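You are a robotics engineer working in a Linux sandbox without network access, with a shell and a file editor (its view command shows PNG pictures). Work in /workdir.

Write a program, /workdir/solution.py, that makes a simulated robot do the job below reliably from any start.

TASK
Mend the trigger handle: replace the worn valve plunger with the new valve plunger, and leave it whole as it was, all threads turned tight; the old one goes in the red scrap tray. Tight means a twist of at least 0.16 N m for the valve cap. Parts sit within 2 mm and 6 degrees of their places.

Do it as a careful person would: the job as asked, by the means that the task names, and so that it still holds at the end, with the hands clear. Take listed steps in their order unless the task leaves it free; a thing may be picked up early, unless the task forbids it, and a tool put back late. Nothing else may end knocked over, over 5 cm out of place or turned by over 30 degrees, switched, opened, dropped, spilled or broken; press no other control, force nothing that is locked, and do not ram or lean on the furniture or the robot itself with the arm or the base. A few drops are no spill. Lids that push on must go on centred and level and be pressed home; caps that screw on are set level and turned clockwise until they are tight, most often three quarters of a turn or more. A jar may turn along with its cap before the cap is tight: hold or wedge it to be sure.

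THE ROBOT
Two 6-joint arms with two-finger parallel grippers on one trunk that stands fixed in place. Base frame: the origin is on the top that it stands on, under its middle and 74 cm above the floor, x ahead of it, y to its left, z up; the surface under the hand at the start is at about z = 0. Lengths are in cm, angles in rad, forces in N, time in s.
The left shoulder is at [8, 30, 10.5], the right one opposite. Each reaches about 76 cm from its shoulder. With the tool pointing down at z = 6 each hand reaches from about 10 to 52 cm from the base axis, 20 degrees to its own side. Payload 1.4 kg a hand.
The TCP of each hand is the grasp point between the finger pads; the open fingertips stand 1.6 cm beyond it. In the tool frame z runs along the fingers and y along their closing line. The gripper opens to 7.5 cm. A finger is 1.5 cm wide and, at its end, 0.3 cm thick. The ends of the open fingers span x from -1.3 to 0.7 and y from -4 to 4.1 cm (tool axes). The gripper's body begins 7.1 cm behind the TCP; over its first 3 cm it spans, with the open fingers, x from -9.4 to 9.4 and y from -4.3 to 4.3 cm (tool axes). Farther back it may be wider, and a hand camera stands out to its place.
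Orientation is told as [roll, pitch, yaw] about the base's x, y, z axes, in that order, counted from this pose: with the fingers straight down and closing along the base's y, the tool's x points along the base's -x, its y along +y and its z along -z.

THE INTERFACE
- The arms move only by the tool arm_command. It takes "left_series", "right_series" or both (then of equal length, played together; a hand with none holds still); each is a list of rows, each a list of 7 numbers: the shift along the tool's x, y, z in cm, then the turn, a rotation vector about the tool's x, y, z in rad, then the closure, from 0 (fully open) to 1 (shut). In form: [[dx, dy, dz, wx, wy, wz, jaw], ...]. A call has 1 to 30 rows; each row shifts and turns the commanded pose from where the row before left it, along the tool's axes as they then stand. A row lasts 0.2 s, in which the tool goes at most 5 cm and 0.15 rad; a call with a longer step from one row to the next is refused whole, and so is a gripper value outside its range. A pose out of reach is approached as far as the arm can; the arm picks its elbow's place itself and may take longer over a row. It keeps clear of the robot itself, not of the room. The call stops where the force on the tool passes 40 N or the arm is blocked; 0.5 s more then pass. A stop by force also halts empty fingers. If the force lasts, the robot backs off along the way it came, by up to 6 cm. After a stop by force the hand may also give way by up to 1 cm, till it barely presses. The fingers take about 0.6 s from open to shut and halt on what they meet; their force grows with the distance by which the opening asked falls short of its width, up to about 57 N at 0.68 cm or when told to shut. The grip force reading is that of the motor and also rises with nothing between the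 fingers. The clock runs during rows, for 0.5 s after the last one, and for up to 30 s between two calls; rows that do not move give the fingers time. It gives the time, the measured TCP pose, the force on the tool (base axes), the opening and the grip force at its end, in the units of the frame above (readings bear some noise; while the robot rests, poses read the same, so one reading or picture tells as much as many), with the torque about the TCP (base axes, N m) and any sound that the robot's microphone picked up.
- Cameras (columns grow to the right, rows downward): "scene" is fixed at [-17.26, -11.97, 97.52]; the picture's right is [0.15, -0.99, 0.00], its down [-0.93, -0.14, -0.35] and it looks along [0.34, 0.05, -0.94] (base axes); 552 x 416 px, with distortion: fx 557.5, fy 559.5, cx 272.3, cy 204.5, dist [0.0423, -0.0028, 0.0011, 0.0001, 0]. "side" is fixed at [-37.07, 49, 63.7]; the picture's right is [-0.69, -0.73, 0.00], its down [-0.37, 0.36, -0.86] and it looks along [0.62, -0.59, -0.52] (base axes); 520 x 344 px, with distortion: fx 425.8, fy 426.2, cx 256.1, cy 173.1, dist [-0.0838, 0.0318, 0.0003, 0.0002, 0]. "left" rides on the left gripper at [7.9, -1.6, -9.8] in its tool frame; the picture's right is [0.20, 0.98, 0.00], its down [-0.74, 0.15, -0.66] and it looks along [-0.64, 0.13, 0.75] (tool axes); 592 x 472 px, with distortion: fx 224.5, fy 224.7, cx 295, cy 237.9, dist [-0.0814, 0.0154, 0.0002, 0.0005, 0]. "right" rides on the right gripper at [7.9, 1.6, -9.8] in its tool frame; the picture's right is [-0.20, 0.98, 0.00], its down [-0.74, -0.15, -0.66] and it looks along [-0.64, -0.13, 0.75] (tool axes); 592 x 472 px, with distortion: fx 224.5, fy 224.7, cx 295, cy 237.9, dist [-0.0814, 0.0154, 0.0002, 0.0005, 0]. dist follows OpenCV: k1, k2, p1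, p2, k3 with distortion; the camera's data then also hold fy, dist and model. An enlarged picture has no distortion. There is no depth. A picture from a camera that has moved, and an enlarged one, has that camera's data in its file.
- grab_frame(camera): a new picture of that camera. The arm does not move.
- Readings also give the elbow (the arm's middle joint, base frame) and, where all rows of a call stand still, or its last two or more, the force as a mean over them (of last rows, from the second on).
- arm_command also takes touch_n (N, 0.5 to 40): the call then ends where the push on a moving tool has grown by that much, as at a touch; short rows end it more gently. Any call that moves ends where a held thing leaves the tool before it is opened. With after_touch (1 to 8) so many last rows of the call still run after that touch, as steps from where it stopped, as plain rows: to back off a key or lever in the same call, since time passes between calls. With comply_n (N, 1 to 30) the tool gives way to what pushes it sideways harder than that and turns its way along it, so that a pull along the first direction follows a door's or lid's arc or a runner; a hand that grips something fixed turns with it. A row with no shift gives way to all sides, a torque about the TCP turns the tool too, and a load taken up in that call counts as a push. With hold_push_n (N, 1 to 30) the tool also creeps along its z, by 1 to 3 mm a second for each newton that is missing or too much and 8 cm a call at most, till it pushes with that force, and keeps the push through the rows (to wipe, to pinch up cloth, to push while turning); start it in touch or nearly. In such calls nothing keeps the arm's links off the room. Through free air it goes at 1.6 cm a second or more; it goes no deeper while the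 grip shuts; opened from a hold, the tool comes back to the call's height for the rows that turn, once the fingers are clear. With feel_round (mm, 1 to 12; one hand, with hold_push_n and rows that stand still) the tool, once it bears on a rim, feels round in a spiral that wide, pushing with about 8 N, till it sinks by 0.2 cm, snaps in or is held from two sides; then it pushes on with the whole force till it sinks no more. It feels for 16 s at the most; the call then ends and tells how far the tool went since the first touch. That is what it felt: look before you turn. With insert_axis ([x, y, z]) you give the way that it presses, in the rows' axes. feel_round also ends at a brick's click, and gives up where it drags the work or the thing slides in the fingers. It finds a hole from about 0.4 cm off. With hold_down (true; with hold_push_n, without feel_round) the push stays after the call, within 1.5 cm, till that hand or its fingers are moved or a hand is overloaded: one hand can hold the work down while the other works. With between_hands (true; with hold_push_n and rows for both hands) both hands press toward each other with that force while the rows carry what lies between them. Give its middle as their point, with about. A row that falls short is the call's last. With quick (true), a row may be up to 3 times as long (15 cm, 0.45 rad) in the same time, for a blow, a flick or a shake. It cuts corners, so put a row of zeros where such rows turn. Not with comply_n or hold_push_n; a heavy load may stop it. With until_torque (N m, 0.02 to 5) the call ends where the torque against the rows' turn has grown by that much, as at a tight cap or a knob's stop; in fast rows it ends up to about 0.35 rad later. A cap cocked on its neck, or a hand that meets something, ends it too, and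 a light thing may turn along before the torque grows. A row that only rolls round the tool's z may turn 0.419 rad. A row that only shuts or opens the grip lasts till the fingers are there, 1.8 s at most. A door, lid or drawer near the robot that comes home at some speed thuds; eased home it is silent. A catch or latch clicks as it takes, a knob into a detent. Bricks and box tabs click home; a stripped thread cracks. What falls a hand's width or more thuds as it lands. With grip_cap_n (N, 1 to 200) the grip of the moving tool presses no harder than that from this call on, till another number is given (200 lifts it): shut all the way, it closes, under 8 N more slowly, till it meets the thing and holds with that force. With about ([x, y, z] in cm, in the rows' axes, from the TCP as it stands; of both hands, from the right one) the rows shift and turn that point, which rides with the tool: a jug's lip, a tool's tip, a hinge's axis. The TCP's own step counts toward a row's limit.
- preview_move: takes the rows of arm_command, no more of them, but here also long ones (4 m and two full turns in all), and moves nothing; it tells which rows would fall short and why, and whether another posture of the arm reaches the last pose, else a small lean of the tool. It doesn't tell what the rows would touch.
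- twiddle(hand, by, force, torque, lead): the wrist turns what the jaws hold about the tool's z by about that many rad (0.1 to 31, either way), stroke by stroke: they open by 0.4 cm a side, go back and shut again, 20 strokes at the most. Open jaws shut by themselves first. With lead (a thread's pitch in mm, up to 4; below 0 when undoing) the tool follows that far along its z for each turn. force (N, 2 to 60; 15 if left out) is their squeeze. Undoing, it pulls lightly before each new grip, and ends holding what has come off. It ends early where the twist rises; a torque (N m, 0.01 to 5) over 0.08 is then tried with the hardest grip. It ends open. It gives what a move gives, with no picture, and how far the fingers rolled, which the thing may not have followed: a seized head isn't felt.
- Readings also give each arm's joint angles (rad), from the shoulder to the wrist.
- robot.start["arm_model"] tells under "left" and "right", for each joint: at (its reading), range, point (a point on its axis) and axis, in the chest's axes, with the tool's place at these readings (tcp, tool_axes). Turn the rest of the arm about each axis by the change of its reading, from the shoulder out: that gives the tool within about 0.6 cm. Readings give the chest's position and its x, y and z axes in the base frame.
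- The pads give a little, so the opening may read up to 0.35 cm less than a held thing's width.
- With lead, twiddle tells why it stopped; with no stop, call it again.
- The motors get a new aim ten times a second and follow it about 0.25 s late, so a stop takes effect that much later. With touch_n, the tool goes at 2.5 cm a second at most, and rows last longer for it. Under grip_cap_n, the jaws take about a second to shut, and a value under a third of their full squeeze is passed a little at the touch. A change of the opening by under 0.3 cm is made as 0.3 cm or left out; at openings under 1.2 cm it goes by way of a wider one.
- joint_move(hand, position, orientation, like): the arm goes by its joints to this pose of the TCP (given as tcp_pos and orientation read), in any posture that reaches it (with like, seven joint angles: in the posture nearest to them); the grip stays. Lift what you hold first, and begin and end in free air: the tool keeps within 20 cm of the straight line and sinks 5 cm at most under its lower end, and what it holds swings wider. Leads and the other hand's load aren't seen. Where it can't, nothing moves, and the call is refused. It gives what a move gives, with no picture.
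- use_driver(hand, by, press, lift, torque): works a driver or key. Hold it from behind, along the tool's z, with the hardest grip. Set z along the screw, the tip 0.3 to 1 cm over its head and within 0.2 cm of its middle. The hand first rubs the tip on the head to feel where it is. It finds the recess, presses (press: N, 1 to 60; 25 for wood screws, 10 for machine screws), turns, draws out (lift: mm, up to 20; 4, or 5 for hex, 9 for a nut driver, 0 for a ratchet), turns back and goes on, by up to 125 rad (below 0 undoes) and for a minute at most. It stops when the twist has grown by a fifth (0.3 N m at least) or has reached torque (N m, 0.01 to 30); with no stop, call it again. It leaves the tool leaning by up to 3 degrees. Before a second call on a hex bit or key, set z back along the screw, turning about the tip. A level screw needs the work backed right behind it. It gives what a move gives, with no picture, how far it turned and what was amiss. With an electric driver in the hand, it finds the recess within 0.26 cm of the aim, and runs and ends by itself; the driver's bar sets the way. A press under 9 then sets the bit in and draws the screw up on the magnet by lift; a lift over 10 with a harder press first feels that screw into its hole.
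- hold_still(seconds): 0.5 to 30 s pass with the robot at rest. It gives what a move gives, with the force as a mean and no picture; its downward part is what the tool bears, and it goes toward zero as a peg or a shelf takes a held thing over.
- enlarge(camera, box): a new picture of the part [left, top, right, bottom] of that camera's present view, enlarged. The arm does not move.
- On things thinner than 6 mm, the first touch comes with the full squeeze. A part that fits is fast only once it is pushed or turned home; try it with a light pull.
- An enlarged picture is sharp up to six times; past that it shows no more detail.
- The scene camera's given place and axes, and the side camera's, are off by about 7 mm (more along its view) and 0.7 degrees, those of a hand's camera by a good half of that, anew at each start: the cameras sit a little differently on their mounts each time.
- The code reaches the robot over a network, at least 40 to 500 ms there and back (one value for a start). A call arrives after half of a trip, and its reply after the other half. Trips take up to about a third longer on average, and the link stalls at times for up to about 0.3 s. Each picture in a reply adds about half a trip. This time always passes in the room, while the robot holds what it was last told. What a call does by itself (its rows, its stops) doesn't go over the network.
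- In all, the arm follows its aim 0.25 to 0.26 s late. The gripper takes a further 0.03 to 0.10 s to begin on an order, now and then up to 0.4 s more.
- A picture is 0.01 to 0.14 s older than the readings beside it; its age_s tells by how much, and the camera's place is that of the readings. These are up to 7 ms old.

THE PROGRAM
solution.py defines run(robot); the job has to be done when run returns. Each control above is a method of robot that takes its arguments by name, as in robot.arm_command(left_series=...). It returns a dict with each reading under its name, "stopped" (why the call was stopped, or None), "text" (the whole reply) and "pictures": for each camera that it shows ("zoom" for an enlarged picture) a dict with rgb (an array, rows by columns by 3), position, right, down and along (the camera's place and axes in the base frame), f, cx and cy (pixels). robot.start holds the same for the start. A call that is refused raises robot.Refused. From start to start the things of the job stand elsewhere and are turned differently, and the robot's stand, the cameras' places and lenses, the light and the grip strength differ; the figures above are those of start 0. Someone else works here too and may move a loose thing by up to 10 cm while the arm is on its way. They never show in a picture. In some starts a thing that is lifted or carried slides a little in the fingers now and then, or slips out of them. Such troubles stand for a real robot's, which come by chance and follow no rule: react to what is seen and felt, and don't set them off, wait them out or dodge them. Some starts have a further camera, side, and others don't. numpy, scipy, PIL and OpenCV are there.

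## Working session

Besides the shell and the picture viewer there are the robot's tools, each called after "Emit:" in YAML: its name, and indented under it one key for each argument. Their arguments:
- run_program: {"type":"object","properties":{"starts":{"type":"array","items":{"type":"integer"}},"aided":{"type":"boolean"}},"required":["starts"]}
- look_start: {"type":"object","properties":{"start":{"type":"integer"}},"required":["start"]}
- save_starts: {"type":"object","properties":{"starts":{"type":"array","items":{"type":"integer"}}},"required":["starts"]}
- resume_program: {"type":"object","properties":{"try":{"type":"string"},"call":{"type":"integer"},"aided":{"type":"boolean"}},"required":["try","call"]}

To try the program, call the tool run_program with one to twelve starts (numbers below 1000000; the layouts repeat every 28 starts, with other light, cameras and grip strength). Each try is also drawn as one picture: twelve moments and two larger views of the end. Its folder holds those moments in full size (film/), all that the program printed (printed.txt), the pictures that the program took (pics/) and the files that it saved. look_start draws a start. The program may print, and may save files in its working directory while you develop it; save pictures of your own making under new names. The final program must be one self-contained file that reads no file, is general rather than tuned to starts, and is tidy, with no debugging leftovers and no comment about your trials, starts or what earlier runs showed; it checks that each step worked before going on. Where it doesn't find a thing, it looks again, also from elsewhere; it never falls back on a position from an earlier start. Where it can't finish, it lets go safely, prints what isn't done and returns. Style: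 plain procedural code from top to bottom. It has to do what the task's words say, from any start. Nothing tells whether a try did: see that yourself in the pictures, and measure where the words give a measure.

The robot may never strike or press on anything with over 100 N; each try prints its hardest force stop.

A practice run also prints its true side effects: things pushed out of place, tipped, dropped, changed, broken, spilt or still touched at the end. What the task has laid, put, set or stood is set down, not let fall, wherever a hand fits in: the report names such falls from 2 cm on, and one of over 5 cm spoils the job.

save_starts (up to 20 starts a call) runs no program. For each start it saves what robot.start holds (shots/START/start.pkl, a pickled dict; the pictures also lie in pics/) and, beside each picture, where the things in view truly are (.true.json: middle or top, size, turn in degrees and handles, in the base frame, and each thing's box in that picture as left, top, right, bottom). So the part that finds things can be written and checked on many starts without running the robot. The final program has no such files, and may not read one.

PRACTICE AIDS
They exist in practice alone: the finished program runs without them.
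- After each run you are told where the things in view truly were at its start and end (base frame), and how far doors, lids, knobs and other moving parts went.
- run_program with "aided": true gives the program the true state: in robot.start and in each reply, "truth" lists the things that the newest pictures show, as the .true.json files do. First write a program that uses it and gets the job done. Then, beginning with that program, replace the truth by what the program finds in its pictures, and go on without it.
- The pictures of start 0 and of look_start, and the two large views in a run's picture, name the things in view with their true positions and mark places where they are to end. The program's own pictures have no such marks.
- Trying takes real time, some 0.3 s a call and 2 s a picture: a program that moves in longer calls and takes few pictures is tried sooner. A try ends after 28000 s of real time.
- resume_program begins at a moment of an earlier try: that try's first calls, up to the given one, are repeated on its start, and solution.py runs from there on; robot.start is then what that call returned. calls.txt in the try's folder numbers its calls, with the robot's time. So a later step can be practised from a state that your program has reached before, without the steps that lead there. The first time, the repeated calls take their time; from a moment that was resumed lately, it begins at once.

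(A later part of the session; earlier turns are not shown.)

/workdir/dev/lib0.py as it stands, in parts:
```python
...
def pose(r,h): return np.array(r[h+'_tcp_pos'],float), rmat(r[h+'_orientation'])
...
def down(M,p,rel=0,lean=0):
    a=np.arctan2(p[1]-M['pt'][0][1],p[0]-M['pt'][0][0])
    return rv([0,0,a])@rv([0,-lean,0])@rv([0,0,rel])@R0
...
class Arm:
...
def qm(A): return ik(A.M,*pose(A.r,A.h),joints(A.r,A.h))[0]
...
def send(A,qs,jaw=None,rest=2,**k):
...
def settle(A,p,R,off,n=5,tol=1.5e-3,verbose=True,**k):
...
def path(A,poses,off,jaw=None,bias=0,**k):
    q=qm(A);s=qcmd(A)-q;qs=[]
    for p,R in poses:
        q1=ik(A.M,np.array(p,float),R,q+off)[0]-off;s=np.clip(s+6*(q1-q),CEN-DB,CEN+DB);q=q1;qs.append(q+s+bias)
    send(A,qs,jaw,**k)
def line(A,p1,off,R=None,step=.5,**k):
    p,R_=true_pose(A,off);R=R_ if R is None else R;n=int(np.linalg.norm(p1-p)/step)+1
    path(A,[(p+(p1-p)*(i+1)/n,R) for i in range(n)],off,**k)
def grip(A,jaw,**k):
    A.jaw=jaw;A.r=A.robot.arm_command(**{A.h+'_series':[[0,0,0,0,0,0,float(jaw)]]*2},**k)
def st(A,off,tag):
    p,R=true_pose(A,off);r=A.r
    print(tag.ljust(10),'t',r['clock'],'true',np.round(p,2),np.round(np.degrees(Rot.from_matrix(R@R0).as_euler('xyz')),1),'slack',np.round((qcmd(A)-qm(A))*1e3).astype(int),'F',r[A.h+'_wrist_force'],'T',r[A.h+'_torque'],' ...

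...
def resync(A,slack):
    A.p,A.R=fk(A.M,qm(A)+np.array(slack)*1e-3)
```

View /workdir/dev/m.png

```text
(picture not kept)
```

View /workdir/dev/sheet_scene_0.png

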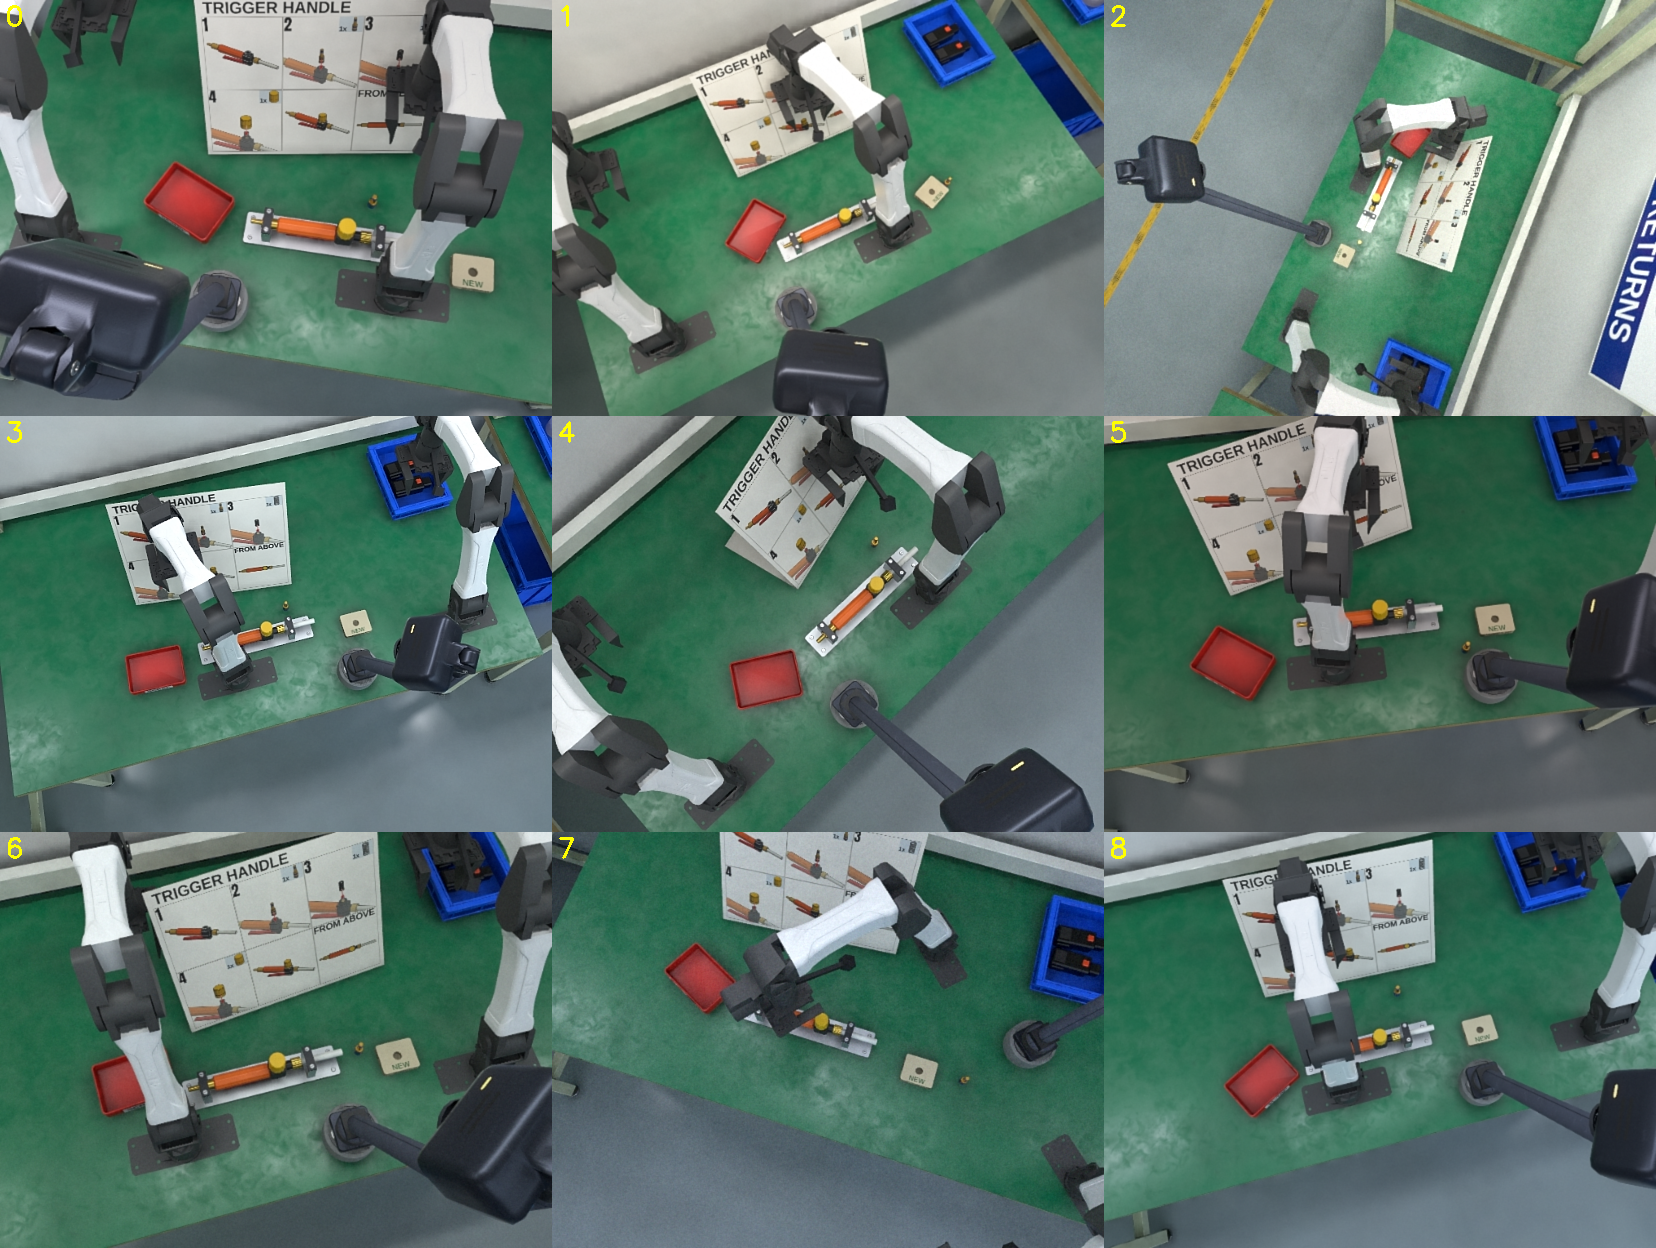

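```bash
cd /workdir; ls runs/009_start13 runs/007_start13; sed -n '/^def run/,$p' runs/007_start13/solution.py 2>/dev/null | head -60; tail -30 runs/009_start13/printed.txt | cut -c1-260; sed -n 245,258p runs/009_start13/calls.txt | cut -c1-220
```

```text
runs/007_start13:
calls.txt
film
film.png
log.pkl
pics
printed.txt
solution.py

runs/009_start13:
calls.txt
film
film.png
log.pkl
pics
printed.txt
solution.py
def run(robot):
    off=np.radians([0.787,0.225,-1.056,0.536,0.662,-4.61])
    A=Arm(robot,'right');M=A.M;C=np.array([39.2,-24.4,0])
    p=C+[0,0,12.5];a=1.3;R=down(M,p,-a)
    A.go(A.p+[0,0,1]);settle(A,p,R,off,3)
    z=8.9
    line(A,C+[0,0,z],off,R);st(A,off,'down')
    for i in range(8):
        settle(A,C+[0,0,z],down(M,p,-a),off,3,verbose=False);st(A,off,'ready')
        grip(A,1,grip_cap_n=35);st(A,off,'grip')
        path(A,[(C+[0,0,z],down(M,p,x)) for x in np.linspace(-a,a,25)[1:]],off);st(A,off,'turned')
        p0,R=true_pose(A,off)
        path(A,[(p0+[0,0,dz],R) for dz in (.3,.6,.9)],off);st(A,off,'pull')
        if true_pose(A,off)[0][2]-p0[2]>.5: break
        send(A,[qm(A)]);grip(A,.35);st(A,off,'open');A.snap(box=[220,150,380,280])
        path(A,[(C+[0,0,z],down(M,p,x)) for x in np.linspace(a,-a,20)[1:]],off);st(A,off,'back')
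    A.snap(box=[220,150,380,280])
    line(A,C+[0,0,13.5],off,R);st(A,off,'lift')
    A.snap();A.snap(box=[220,130,380,260]);A.zoom('side',C+[0,0,9],14);A.zoom('scene',C+[0,0,9],14)
    A.save();print(A.r['truth'])
at         t 338.9 true [ 44.91 -22.86   4.47] [ 0.1  1.  10.4] slack [  4 -53  31 -13  17   3] F [11.3, 1.1, 1.3] T [0.0, 0.07, 0.01] gap 3.01 0.0  
grip       t 341.5 true [ 44.77 -22.86   4.41] [ 0.1  1.1 10.5] slack [  3 -50  23 -11  16   4] F [10.0, 1.3, 1.0] T [0.07, 0.11, -0.01] gap 0.82 23.6  
over       t 355.2 true [ 39.55 -24.37  11.81] [ 0.1  0.1 26.7] slack [  8 -58  44  15   9  25] F [10.4, 0.4, 3.4] T [0.03, 0.07, 0.08] gap 0.82 23.5  
      {'name': 'new valve plunger', 'centre': [40.1, -24.2, 9.7], 'size': [1.5, 1.5, 4.5], 'yaw': -120.0, 'tilt': 5, 'foot_top_z': [7.4, 12.0]}
ins        t 357.6 true [ 39.65 -24.32  11.69] [ 0.1 -0.3 26.8] slack [  9 -39  43 -19   9  13] F [5.8, 0.2, 3.5] T [-0.01, 0.09, 0.0] gap 0.82 23.5  
ins        t 359.4 true [ 39.67 -24.33  11.29] [ 0.1 -0.4 26.8] slack [  9 -37  45 -21  10  13] F [9.6, 1.3, 6.5] T [0.02, 0.05, -0.01] gap 0.82 24.4  
ins        t 361.3 true [ 39.63 -24.31  11.24] [-0.2 -1.4 26.8] slack [  9 -19  47 -24  10  13] F [8.0, 1.2, 8.7] T [0.01, 0.03, 0.01] gap 0.82 23.6  
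ins        t 363.7 true [ 39.62 -24.32  11.22] [-0.5 -1.9 26.9] slack [  5  -7  59 -37   8  11] F [7.6, 1.3, 13.2] T [0.01, 0.03, 0.02] gap 0.82 23.9  
ins        t 366.7 true [ 39.65 -24.39  11.19] [-0.6 -2.1 26.8] slack [  6  -2  75 -54   7  12] F [5.8, 1.1, 14.0] T [0.0, -0.02, 0.02] gap 0.82 23.5  
ins        t 369.9 true [ 39.59 -24.31  11.13] [-0.8 -2.7 26.9] slack [  7  12  70 -52   5  12] F [5.2, 1.2, 16.6] T [-0.02, -0.02, 0.04] gap 0.82 23.1  
ins        t 373.5 true [ 39.62 -24.5   11.14] [-0.9 -3.2 26.6] slack [  2  21  75 -58  -1   9] F [5.1, 2.7, 17.9] T [-0.06, -0.01, 0.03] gap 0.82 23.1  
      {'name': 'new valve plunger', 'centre': [40.1, -24.2, 9.3], 'size': [1.5, 1.5, 4.5], 'yaw': -120.0, 'tilt': 8, 'foot_top_z': [6.9, 11.7]}
spr        t 394.3 true [ 23.03 -21.22   2.99] [ 0.3 -0.4 27.1] slack [ 19 -38  -6   2  19  25] F [1.2, 0.6, 0.4] T [0.04, 0.04, 0.04] gap 1.3 10.3  
over       t 406.7 true [ 39.28 -24.49  11.72] [ 0.1  0.3 26.7] slack [  4 -49  -3   8   1  11] F [0.3, -0.2, -2.9] T [-0.03, -0.08, 0.03] gap 1.3 10.2  
      {'name': 'valve spring', 'centre': [39.3, -24.4, 10.0], 'size': [1.4, 1.4, 2.6], 'yaw': 131.0, 'tilt': 1, 'foot_top_z': [8.7, 11.3]}
ins        t 409.0 true [ 39.32 -24.38  11.07] [ 0.   0.3 26.9] slack [  7 -32  23 -14   4  13] F [5.9, 1.8, 3.1] T [0.0, 0.1, 0.01] gap 1.3 10.1  
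ins        t 410.4 true [ 39.33 -24.48  10.67] [ 0.1  0.3 26.7] slack [  3 -35  26 -18  -4  14] F [6.3, 1.4, 3.3] T [-0.1, 0.09, -0.04] gap 1.3 10.2  
ins        t 411.9 true [ 39.32 -24.31  10.03] [ 0.   0.3 26.9] slack [  5 -35  29 -20  -2  11] F [6.0, 0.7, 2.0] T [-0.02, 0.07, 0.02] gap 1.3 9.9  
ins        t 413.7 true [ 39.38 -24.55   9.44] [ 0.1  0.2 26.5] slack [ -3 -35  34 -23  -6   4] F [5.8, 1.8, 2.3] T [-0.04, 0.06, -0.02] gap 1.3 9.9  
ins        t 415.3 true [ 39.37 -24.37   9.12] [ 0.1  0.1 26.9] slack [  8 -33  34 -23   1  10] F [6.2, 1.7, 4.1] T [0.02, 0.08, 0.01] gap 1.3 9.8  
      {'name': 'new valve plunger', 'centre': [48.4, -21.6, 0.7], 'size': [1.5, 1.5, 4.5], 'yaw': -74.0, 'tilt': 90, 'foot_top_z': [-0.2, 1.6]}
      {'name': 'valve spring', 'centre': [39.3, -24.5, 7.5], 'size': [1.4, 1.4, 2.6], 'yaw': 131.0, 'tilt': 0, 'foot_top_z': [6.2, 8.8]}
cap        t 433.2 true [ 28.14 -27.04   2.68] [0.1 0.  7.6] slack [  4 -47   7   6   1  -1] F [1.9, 0.2, -0.7] T [0.0, -0.05, -0.06] gap 2.91 32.7  
over       t 452.9 true [ 39.28 -24.54  10.45] [-0.3 -0.  84. ] slack [ -4   1  49 -39  -8  15] F [3.3, 3.3, 11.4] T [0.02, -0.02, 0.03] gap 2.9 32.3  
      {'name': 'valve cap', 'centre': [39.1, -24.5, 9.3], 'size': [3.0, 3.0, 3.2], 'yaw': -128.0, 'tilt': 1, 'foot_top_z': [7.7, 11.0]}
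ins        t 455.6 true [ 39.3  -24.42  10.43] [-0.4 -0.  84.2] slack [  7  16  46 -39  -9  13] F [2.5, 0.5, 12.3] T [0.04, -0.04, 0.08] gap 2.9 31.9  
ins        t 457.8 true [ 39.33 -24.49  10.41] [-0.4  0.1 84.1] slack [  4  17  59 -53 -12  13] F [3.4, 1.0, 15.1] T [0.04, -0.06, 0.07] gap 2.9 32.2  
ins        t 460.4 true [ 39.38 -24.48  10.38] [-0.9  0.  84.1] slack [  7  23  66 -59 -13  12] F [2.3, 1.9, 16.8] T [0.05, -0.08, 0.1] gap 2.9 32.3  
ins        t 463.1 true [ 39.39 -24.32   9.28] [-0.1 -0.1 84.1] slack [  5   8  58 -49  -7  11] F [6.7, 2.6, 14.9] T [-0.03, 0.42, 0.06] gap 2.9 32.3  
      {'name': 'valve cap', 'centre': [39.2, -24.4, 8.2], 'size': [3.0, 3.0, 3.2], 'yaw': -128.0, 'tilt': 0, 'foot_top_z': [6.6, 9.8]}
245 451.5 s arm_command
246 452.9 s arm_command
247 453.1 s grab_frame
248 453.5 s enlarge
249 455.6 s arm_command
250 457.8 s arm_command
251 460.4 s arm_command
252 463.1 s arm_command
253 463.4 s grab_frame
254 463.8 s enlarge
```

```bash
cd /workdir; cat > dev/lay.py <<'E'
import json,glob,numpy as np,pickle
def truth(s):
    T={}
    for f in glob.glob(f'/workdir/shots/{s}/pics/*.true.json'):
        d=json.load(open(f))
        for t in (d if isinstance(d,list) else d.get('things',d)):
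            if 'centre' in t: T[t['name']]=t
    return T
if __name__=='__main__':
    print(open(glob.glob('/workdir/shots/0/pics/*scene.true.json')[0]).read()[:1500])
    for s in range(28):
        T=truth(s);st=pickle.load(open(f'/workdir/shots/{s}/start.pkl','rb'))
        print(s,' | '.join(f"{k.split()[-1][:5]} {T[k]['centre'][0]:.1f},{T[k]['centre'][1]:.1f} y{T[k].get('yaw')}" if k in T else '-' for k in ('valve cap','new valve plunger','red scrap tray','leaflet','spares board')),np.round(st['left_tcp_pos']),np.round(st['right_tcp_pos']))
E
python dev/lay.py
```

```text
{"time_s": 0.0, "things": [{"name": "new valve plunger", "centre": [22.5, -24.8, 2.3], "size": [1.5, 1.5, 4.5], "yaw": 138.0, "tilt": 0, "foot_top_z": [0.0, 4.5], "box": [367, 195, 378, 209]}, {"name": "valve cap", "centre": [14.5, -20.0, 7.6], "size": [3.0, 3.0, 3.2], "yaw": -90.0, "tilt": 0, "foot_top_z": [6.0, 9.2], "box": [336, 218, 356, 240]}, {"name": "red scrap tray", "top": [17.3, 8.9, 0.4], "size": [13.4, 9.4], "yaw": -115.0}, {"name": "leaflet", "centre": [40.9, -11.7, 13.3], "size": [42.0, 19.3, 26.5], "yaw": -81.0, "tilt": 0, "foot_top_z": [0.0, 26.5], "box": [194, -5, 436, 154]}, {"name": "spares board", "centre": [12.0, -43.5, 0.8], "size": [7.2, 6.0, 1.5], "yaw": -90.0, "tilt": 0, "foot_top_z": [0.0, 1.5], "box": [449, 253, 494, 293]}, {"name": "red scrap tray", "centre": [17.3, 8.9, 1.5], "size": [14.0, 10.0, 3.0], "yaw": -115.0, "tilt": 0, "foot_top_z": [0.0, 3.0], "box": [144, 162, 235, 245]}]}
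0 cap 14.5,-20.0 y-90.0 | plung 22.5,-24.8 y138.0 | tray 17.3,8.9 y-115.0 | leafl 40.9,-11.7 y-81.0 | board 12.0,-43.5 y-90.0 [40. 29. 12.] [ 31. -29.  13.]
1 cap 14.5,-20.0 y-90.0 | plung 12.5,-49.5 y132.0 | tray 22.0,1.4 y-54.0 | leafl 47.9,-20.7 y-90.0 | board 12.0,-44.7 y-68.0 [40. 29. 12.] [ 39. -22.  13.]
2 cap 14.5,20.0 y-90.0 | plung 15.2,3.3 y-116.0 | tray 16.5,47.9 y-104.0 | leafl 36.4,27.1 y-85.0 | board 12.0,-3.5 y-90.0 [24. 46. 11.] [ 40. -29.  12.]
3 cap 14.5,20.0 y-90.0 | plung 21.2,13.1 y76.0 | tray 13.1,49.6 y-93.0 | leafl 39.3,29.5 y-97.0 | board 12.0,-3.5 y-90.0 [29. 37. 13.] [ 40. -29.  12.]
4 cap 14.5,-20.0 y-90.0 | plung 22.1,-27.9 y24.0 | tray 16.4,9.9 y-121.0 | leafl 41.2,-26.1 y-75.0 | board 12.0,-43.5 y-90.0 [40. 29. 12.] [ 31. -30.  13.]
5 cap 14.5,20.0 y-90.0 | plung 6.5,3.6 y17.0 | tray 9.2,50.2 y-125.0 | leafl 39.4,33.0 y-75.0 | board 12.0,-3.5 y-90.0 [30. 24. 13.] [ 40. -29.  12.]
6 cap 14.5,10.0 y-90.0 | plung 15.1,-6.6 y76.0 | tray 19.7,36.3 y-85.0 | leafl 39.0,4.3 y-83.0 | board 12.0,-13.5 y-90.0 [40. 30. 11.] [ 40. -29.  12.]
7 cap 39.2,-24.4 y135.0 | plung 16.8,0.3 y95.0 | tray 58.3,-47.6 y108.0 | leafl 25.2,-53.6 y140.0 | board 24.4,-6.0 y135.0 [40. 29. 10.] [ 40. -29.  13.]
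8 cap 14.5,20.0 y-90.0 | plung 25.8,12.8 y-11.0 | tray 12.7,47.8 y-60.0 | leafl 41.6,22.4 y-92.0 | board 12.0,-3.5 y-90.0 [31. 29. 14.] [ 40. -29.  12.]
9 cap 14.5,-20.0 y-90.0 | plung 6.0,-12.6 y30.0 | tray 22.6,8.2 y-120.0 | leafl 35.3,-28.4 y-71.0 | board 12.0,-43.5 y-90.0 [40. 29. 12.] [ 24. -46.  12.]
10 cap 14.5,-20.0 y-90.0 | plung 9.9,-55.8 y176.0 | tray 20.5,12.1 y-97.0 | leafl 47.8,-26.3 y-89.0 | board 12.0,-43.5 y-90.0 [40. 29. 12.] [ 31. -29.  12.]
11 cap 14.5,20.0 y-90.0 | plung 21.5,17.9 y180.0 | tray 10.8,52.5 y-92.0 | leafl 40.4,21.4 y-81.0 | board 12.0,-3.5 y-90.0 [30. 24. 13.] [ 40. -29.  12.]
12 cap 39.2,-24.4 y135.0 | plung 8.0,-12.4 y45.0 | tray 67.5,-37.4 y108.0 | leafl 30.1,-47.6 y122.0 | board 24.4,-6.0 y135.0 [40. 29. 11.] [ 31. -29.  18.]
13 cap 39.2,-24.4 y135.0 | plung 45.1,-22.8 y-139.0 | tray 60.5,-31.2 y98.0 | leafl 24.3,-55.1 y140.0 | board 24.4,-6.0 y135.0 [40. 29. 11.] [ 40. -29.  12.]
14 cap 14.5,20.0 y-90.0 | plung 19.2,15.5 y128.0 | tray 10.6,48.9 y-61.0 | leafl 46.1,21.7 y-73.0 | board 12.0,-3.5 y-90.0 [31. 29. 13.] [ 40. -29.  12.]
15 cap 14.5,20.0 y-90.0 | plung 19.4,-4.0 y-94.0 | tray 6.4,49.6 y-97.0 | leafl 42.3,24.3 y-93.0 | board 12.0,-3.5 y-90.0 [31. 29. 13.] [ 40. -29.  12.]
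16 cap 39.2,-24.4 y135.0 | plung 11.8,-18.4 y-46.0 | tray 60.5,-32.8 y129.0 | leafl 30.6,-49.6 y128.0 | board 24.4,-6.0 y135.0 [40. 29. 11.] [ 40. -29.  12.]
17 cap 14.5,20.0 y-90.0 | plung 11.7,3.7 y92.0 | tray 17.4,53.0 y-112.0 | leafl 46.7,23.6 y-71.0 | board 12.0,-3.5 y-90.0 [31. 29. 13.] [ 40. -29.  12.]
18 cap 39.2,24.4 y45.0 | plung 52.1,31.3 y-6.0 | tray 38.4,4.0 y59.0 | leafl 27.3,52.6 y30.0 | board 57.6,39.2 y45.0 [40. 29. 11.] [ 40. -29.  12.]
19 cap 14.5,-20.0 y-90.0 | plung 20.9,-18.3 y101.0 | tray 12.1,11.7 y-96.0 | leafl 40.5,-27.3 y-71.0 | board 12.0,-43.5 y-90.0 [40. 29. 13.] [ 31. -30.  14.]
20 cap 14.5,20.0 y-90.0 | plung 22.2,-1.0 y24.0 | tray 16.7,48.6 y-62.0 | leafl 40.2,21.2 y-103.0 | board 12.0,-3.5 y-90.0 [31. 29. 13.] [ 40. -29.  12.]
21 cap 14.5,-20.0 y-90.0 | plung 22.9,-57.6 y10.0 | tray 14.6,6.8 y-92.0 | leafl 45.6,-26.6 y-94.0 | board 12.0,-43.5 y-90.0 [40. 29. 12.] [ 31. -29.  12.]
22 cap 14.5,20.0 y-90.0 | plung 22.1,18.3 y93.0 | tray 10.9,48.0 y-99.0 | leafl 40.4,25.1 y-90.0 | board 12.0,-3.5 y-90.0 [31. 29. 14.] [ 40. -29.  12.]
23 cap 14.5,20.0 y-90.0 | plung 21.0,1.4 y-43.0 | tray 7.1,52.2 y-128.0 | leafl 46.0,8.2 y-82.0 | board 12.0,-3.5 y-90.0 [31. 29. 12.] [ 40. -29.  12.]
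24 cap 14.5,-20.0 y-90.0 | plung 21.6,-38.9 y171.0 | tray 12.6,12.6 y-124.0 | leafl 37.3,-30.6 y-82.0 | board 12.0,-43.5 y-90.0 [40. 29. 12.] [ 24. -46.  12.]
25 cap 14.5,20.0 y-90.0 | plung 20.9,22.3 y41.0 | tray 12.7,49.5 y-115.0 | leafl 41.3,24.0 y-103.0 | board 12.0,-3.5 y-90.0 [31. 29. 14.] [ 40. -29.  12.]
26 cap 14.5,20.0 y-90.0 | plung 10.3,-15.0 y-49.0 | tray 21.9,51.1 y-111.0 | leafl 36.4,8.6 y-92.0 | board 12.0,-3.5 y-90.0 [29. 37. 11.] [ 40. -29.  12.]
27 cap 14.5,20.0 y-90.0 | plung 22.1,19.6 y115.0 | tray 10.7,51.4 y-83.0 | leafl 46.4,17.5 y-84.0 | board 12.0,-3.5 y-90.0 [31. 29. 13.] [ 40. -29.  12.]
```

```bash
cd /workdir; sed -n '/^def run/,$p' runs/010_start13/solution.py | grep -n joint_move; cat dev/lib0.py > solution.py; cat >> solution.py <<'E'
def capst(A):
    for t in A.robot.grab_frame(camera=A.h)['truth']:
        if t['name']=='valve cap' and 'centre' in t: print('      CAP',{k:v for k,v in t.items() if k not in('box','size','name')})
def run(robot):
    off=np.radians([0.787,0.225,-1.056,0.536,0.662,-4.61])
    A=Arm(robot,'right');M=A.M;C=np.array([39.33,-24.4,0]);A.jaw=1
    resync(A,[5,8,58,-49,-7,11]);a=1.3
    send(A,[qm(A)+CEN]);st(A,off,'relax');grip(A,.35);st(A,off,'open');capst(A)
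    line(A,C+[0,0,13],off);st(A,off,'up')
    p,R=pose(A.r,'right')
    A.r=robot.joint_move(hand='right',position=[float(v) for v in A.r['right_tcp_pos']],orientation=[float(v) for v in A.r['right_orientation']],like=[float(v) for v in A.r['right_joint angles']]);A.p,A.R=p,R;st(A,off,'jm')
    z=9.3
    settle(A,C+[0,0,12.5],down(M,C,a),off,3,verbose=False)
    line(A,C+[0,0,z],off,down(M,C,a))
    for i in range(13):
        F=12 if i<10 else (20,35,57)[i-10]
        settle(A,C+[0,0,z],down(M,C,a),off,3,verbose=False);st(A,off,'ready %d'%i)
        grip(A,1,grip_cap_n=F);st(A,off,'grip')
        if i<6:
            path(A,[(C+[0,0,z-.15*k/24],down(M,C,x)) for k,x in enumerate(np.linspace(a,-a,25)[1:])],off);st(A,off,'turned');capst(A)
            z=max(z-.07,8.9)
        else:
            for j in range(4):
                path(A,[(C+[0,0,z],down(M,C,x)) for x in np.linspace(a-j*a/2,a-(j+1)*a/2,7)[1:]],off);st(A,off,'turn %d'%j);capst(A)
        send(A,[qm(A)+CEN]);grip(A,.35);capst(A)
        path(A,[(C+[0,0,z],down(M,C,x)) for x in np.linspace(-a,a,20)[1:]],off)
    line(A,C+[0,0,13],off);capst(A)
E
```

```text
21:    p,Rr=fk(M,qT);A.r=robot.joint_move(hand='right',position=[float(v) for v in p],orientation=[float(v) for v in Rot.from_matrix(Rr@R0).as_euler('xyz')]);A.p,A.R=p,Rr;st(A,off,'jm');test('jointmove')
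```

Emit:
resume_program:
  try: "009_start13"
  call: 254
  aided: true

```text
start 13: the program ran to its end; ended at 787 s after 181 calls; force stops 0; side effects: none; picture: runs/011_start13/film.png
truly, at the start (base frame, cm): new valve plunger middle [45.1, -22.8, 2.3], turned -139.0 degrees; valve cap middle [39.2, -24.4, 7.6], turned 135.0 degrees; red scrap tray top [60.5, -31.2, 0.4], turned 98.0 degrees; red scrap tray middle [60.5, -31.2, 1.5], turned 98.0 degrees; leaflet middle [24.3, -55.1, 13.3], turned 140.0 degrees; spares board middle [24.4, -6.0, 0.8], turned 135.0 degrees
truly, at the end (base frame, cm): new valve plunger middle [50.6, -20.3, 0.7], turned -161.0 degrees; valve cap middle [39.2, -24.4, 7.6], turned -124.0 degrees; red scrap tray top [60.5, -31.2, 0.4], turned 98.0 degrees; red scrap tray middle [60.5, -31.2, 1.5], turned 98.0 degrees; spares board middle [24.4, -6.0, 0.8], turned 135.0 degrees; leaflet middle [24.3, -55.1, 13.3], turned 140.0 degrees
, 0.03, 0.75] gap 2.9 33.0  
      CAP {'centre': [39.2, -24.4, 7.6], 'yaw': -127.0, 'tilt': 0, 'foot_top_z': [6.0, 9.2]}
turn 2     t 747.1 true [ 39.41 -24.45   9.13] [  0.6  -1.2 -24.2] slack [-13 -14  11   3   6  68] F [5.1, 0.6, 1.1] T [0.12, -0.09, 0.55] gap 2.9 32.7  
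      CAP {'centre': [39.2, -24.4, 7.6], 'yaw': -127.0, 'tilt': 0, 'foot_top_z': [6.0, 9.2]}
turn 3     t 749.9 true [ 39.64 -24.71   9.15] [  1.   -1.6 -61.9] slack [-10 -20  23   2 -19  63] F [10.7, 0.1, 3.5] T [-0.19, 0.37, 0.5] gap 2.91 34.1  
      CAP {'centre': [39.2, -24.4, 7.6], 'yaw': -127.0, 'tilt': 0, 'foot_top_z': [6.0, 9.2]}
      CAP {'centre': [39.2, -24.4, 7.6], 'yaw': -127.0, 'tilt': 0, 'foot_top_z': [6.0, 9.2]}
ready 12   t 762.5 true [ 39.26 -24.4    8.92] [ 0.1 -0.1 84.1] slack [  3   7 -18   5   1   0] F [-5.0, -1.3, -2.5] T [-0.02, -0.1, -0.04] gap 4.91 0.0  
grip       t 763.9 true [ 39.33 -24.45   8.91] [-0.1 -0.1 84.1] slack [  4   7 -18   7   0   1] F [-6.1, -2.7, 0.2] T [-0.03, 0.0, -0.04] gap 2.88 55.8  
turn 0     t 766.2 true [ 39.42 -24.36   8.92] [ 0.1 -0.  53.7] slack [-19  17 -30  16   5 121] F [-8.4, -2.3, 1.5] T [0.0, 0.12, 1.06] gap 2.91 55.8  
      CAP {'centre': [39.2, -24.4, 7.6], 'yaw': -127.0, 'tilt': 0, 'foot_top_z': [6.0, 9.2]}
turn 1     t 769.0 true [ 39.72 -24.37   8.95] [ 0.3 -1.3 16.5] slack [-18  15 -23  33  14 123] F [-6.8, -0.8, -0.2] T [0.1, 0.23, 1.1] gap 2.86 55.7  
      CAP {'centre': [39.2, -24.4, 7.6], 'yaw': -127.0, 'tilt': 0, 'foot_top_z': [6.0, 9.2]}
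STOP stopped in row 8 (right hand): the held thing left the tool; the commanded pose is now the measured one
turn 2     t 771.9 true [ 41.49 -25.13   8.97] [  1.5  -5.1 -27.3] slack [0 0 0 0 0 0] F [0.3, -0.2, 0.6] T [-0.01, -0.04, -0.05] gap 0.0 43.2 stopped in row 8 (right hand): the held thing left the tool; the commanded pose is now the measured one ['stopped in row 8 (right hand): the held thing left the tool; the commanded pose is now the measured one']
      CAP {'centre': [39.2, -24.4, 7.6], 'yaw': -124.0, 'tilt': 0, 'foot_top_z': [6.0, 9.2]}
turn 3     t 774.8 true [ 41.17 -25.53   9.01] [  3.2  -3.7 -65.4] slack [  8 -24  27  51 -45  24] F [8.9, -3.8, 1.4] T [0.14, -0.09, 0.13] gap 0.0 43.2  
      CAP {'centre': [39.2, -24.4, 7.6], 'yaw': -124.0, 'tilt': 0, 'foot_top_z': [6.0, 9.2]}
      CAP {'centre': [39.2, -24.4, 7.6], 'yaw': -124.0, 'tilt': 0, 'foot_top_z': [6.0, 9.2]}
      CAP {'centre': [39.2, -24.4, 7.6], 'yaw': -124.0, 'tilt': 0, 'foot_top_z': [6.0, 9.2]}
```

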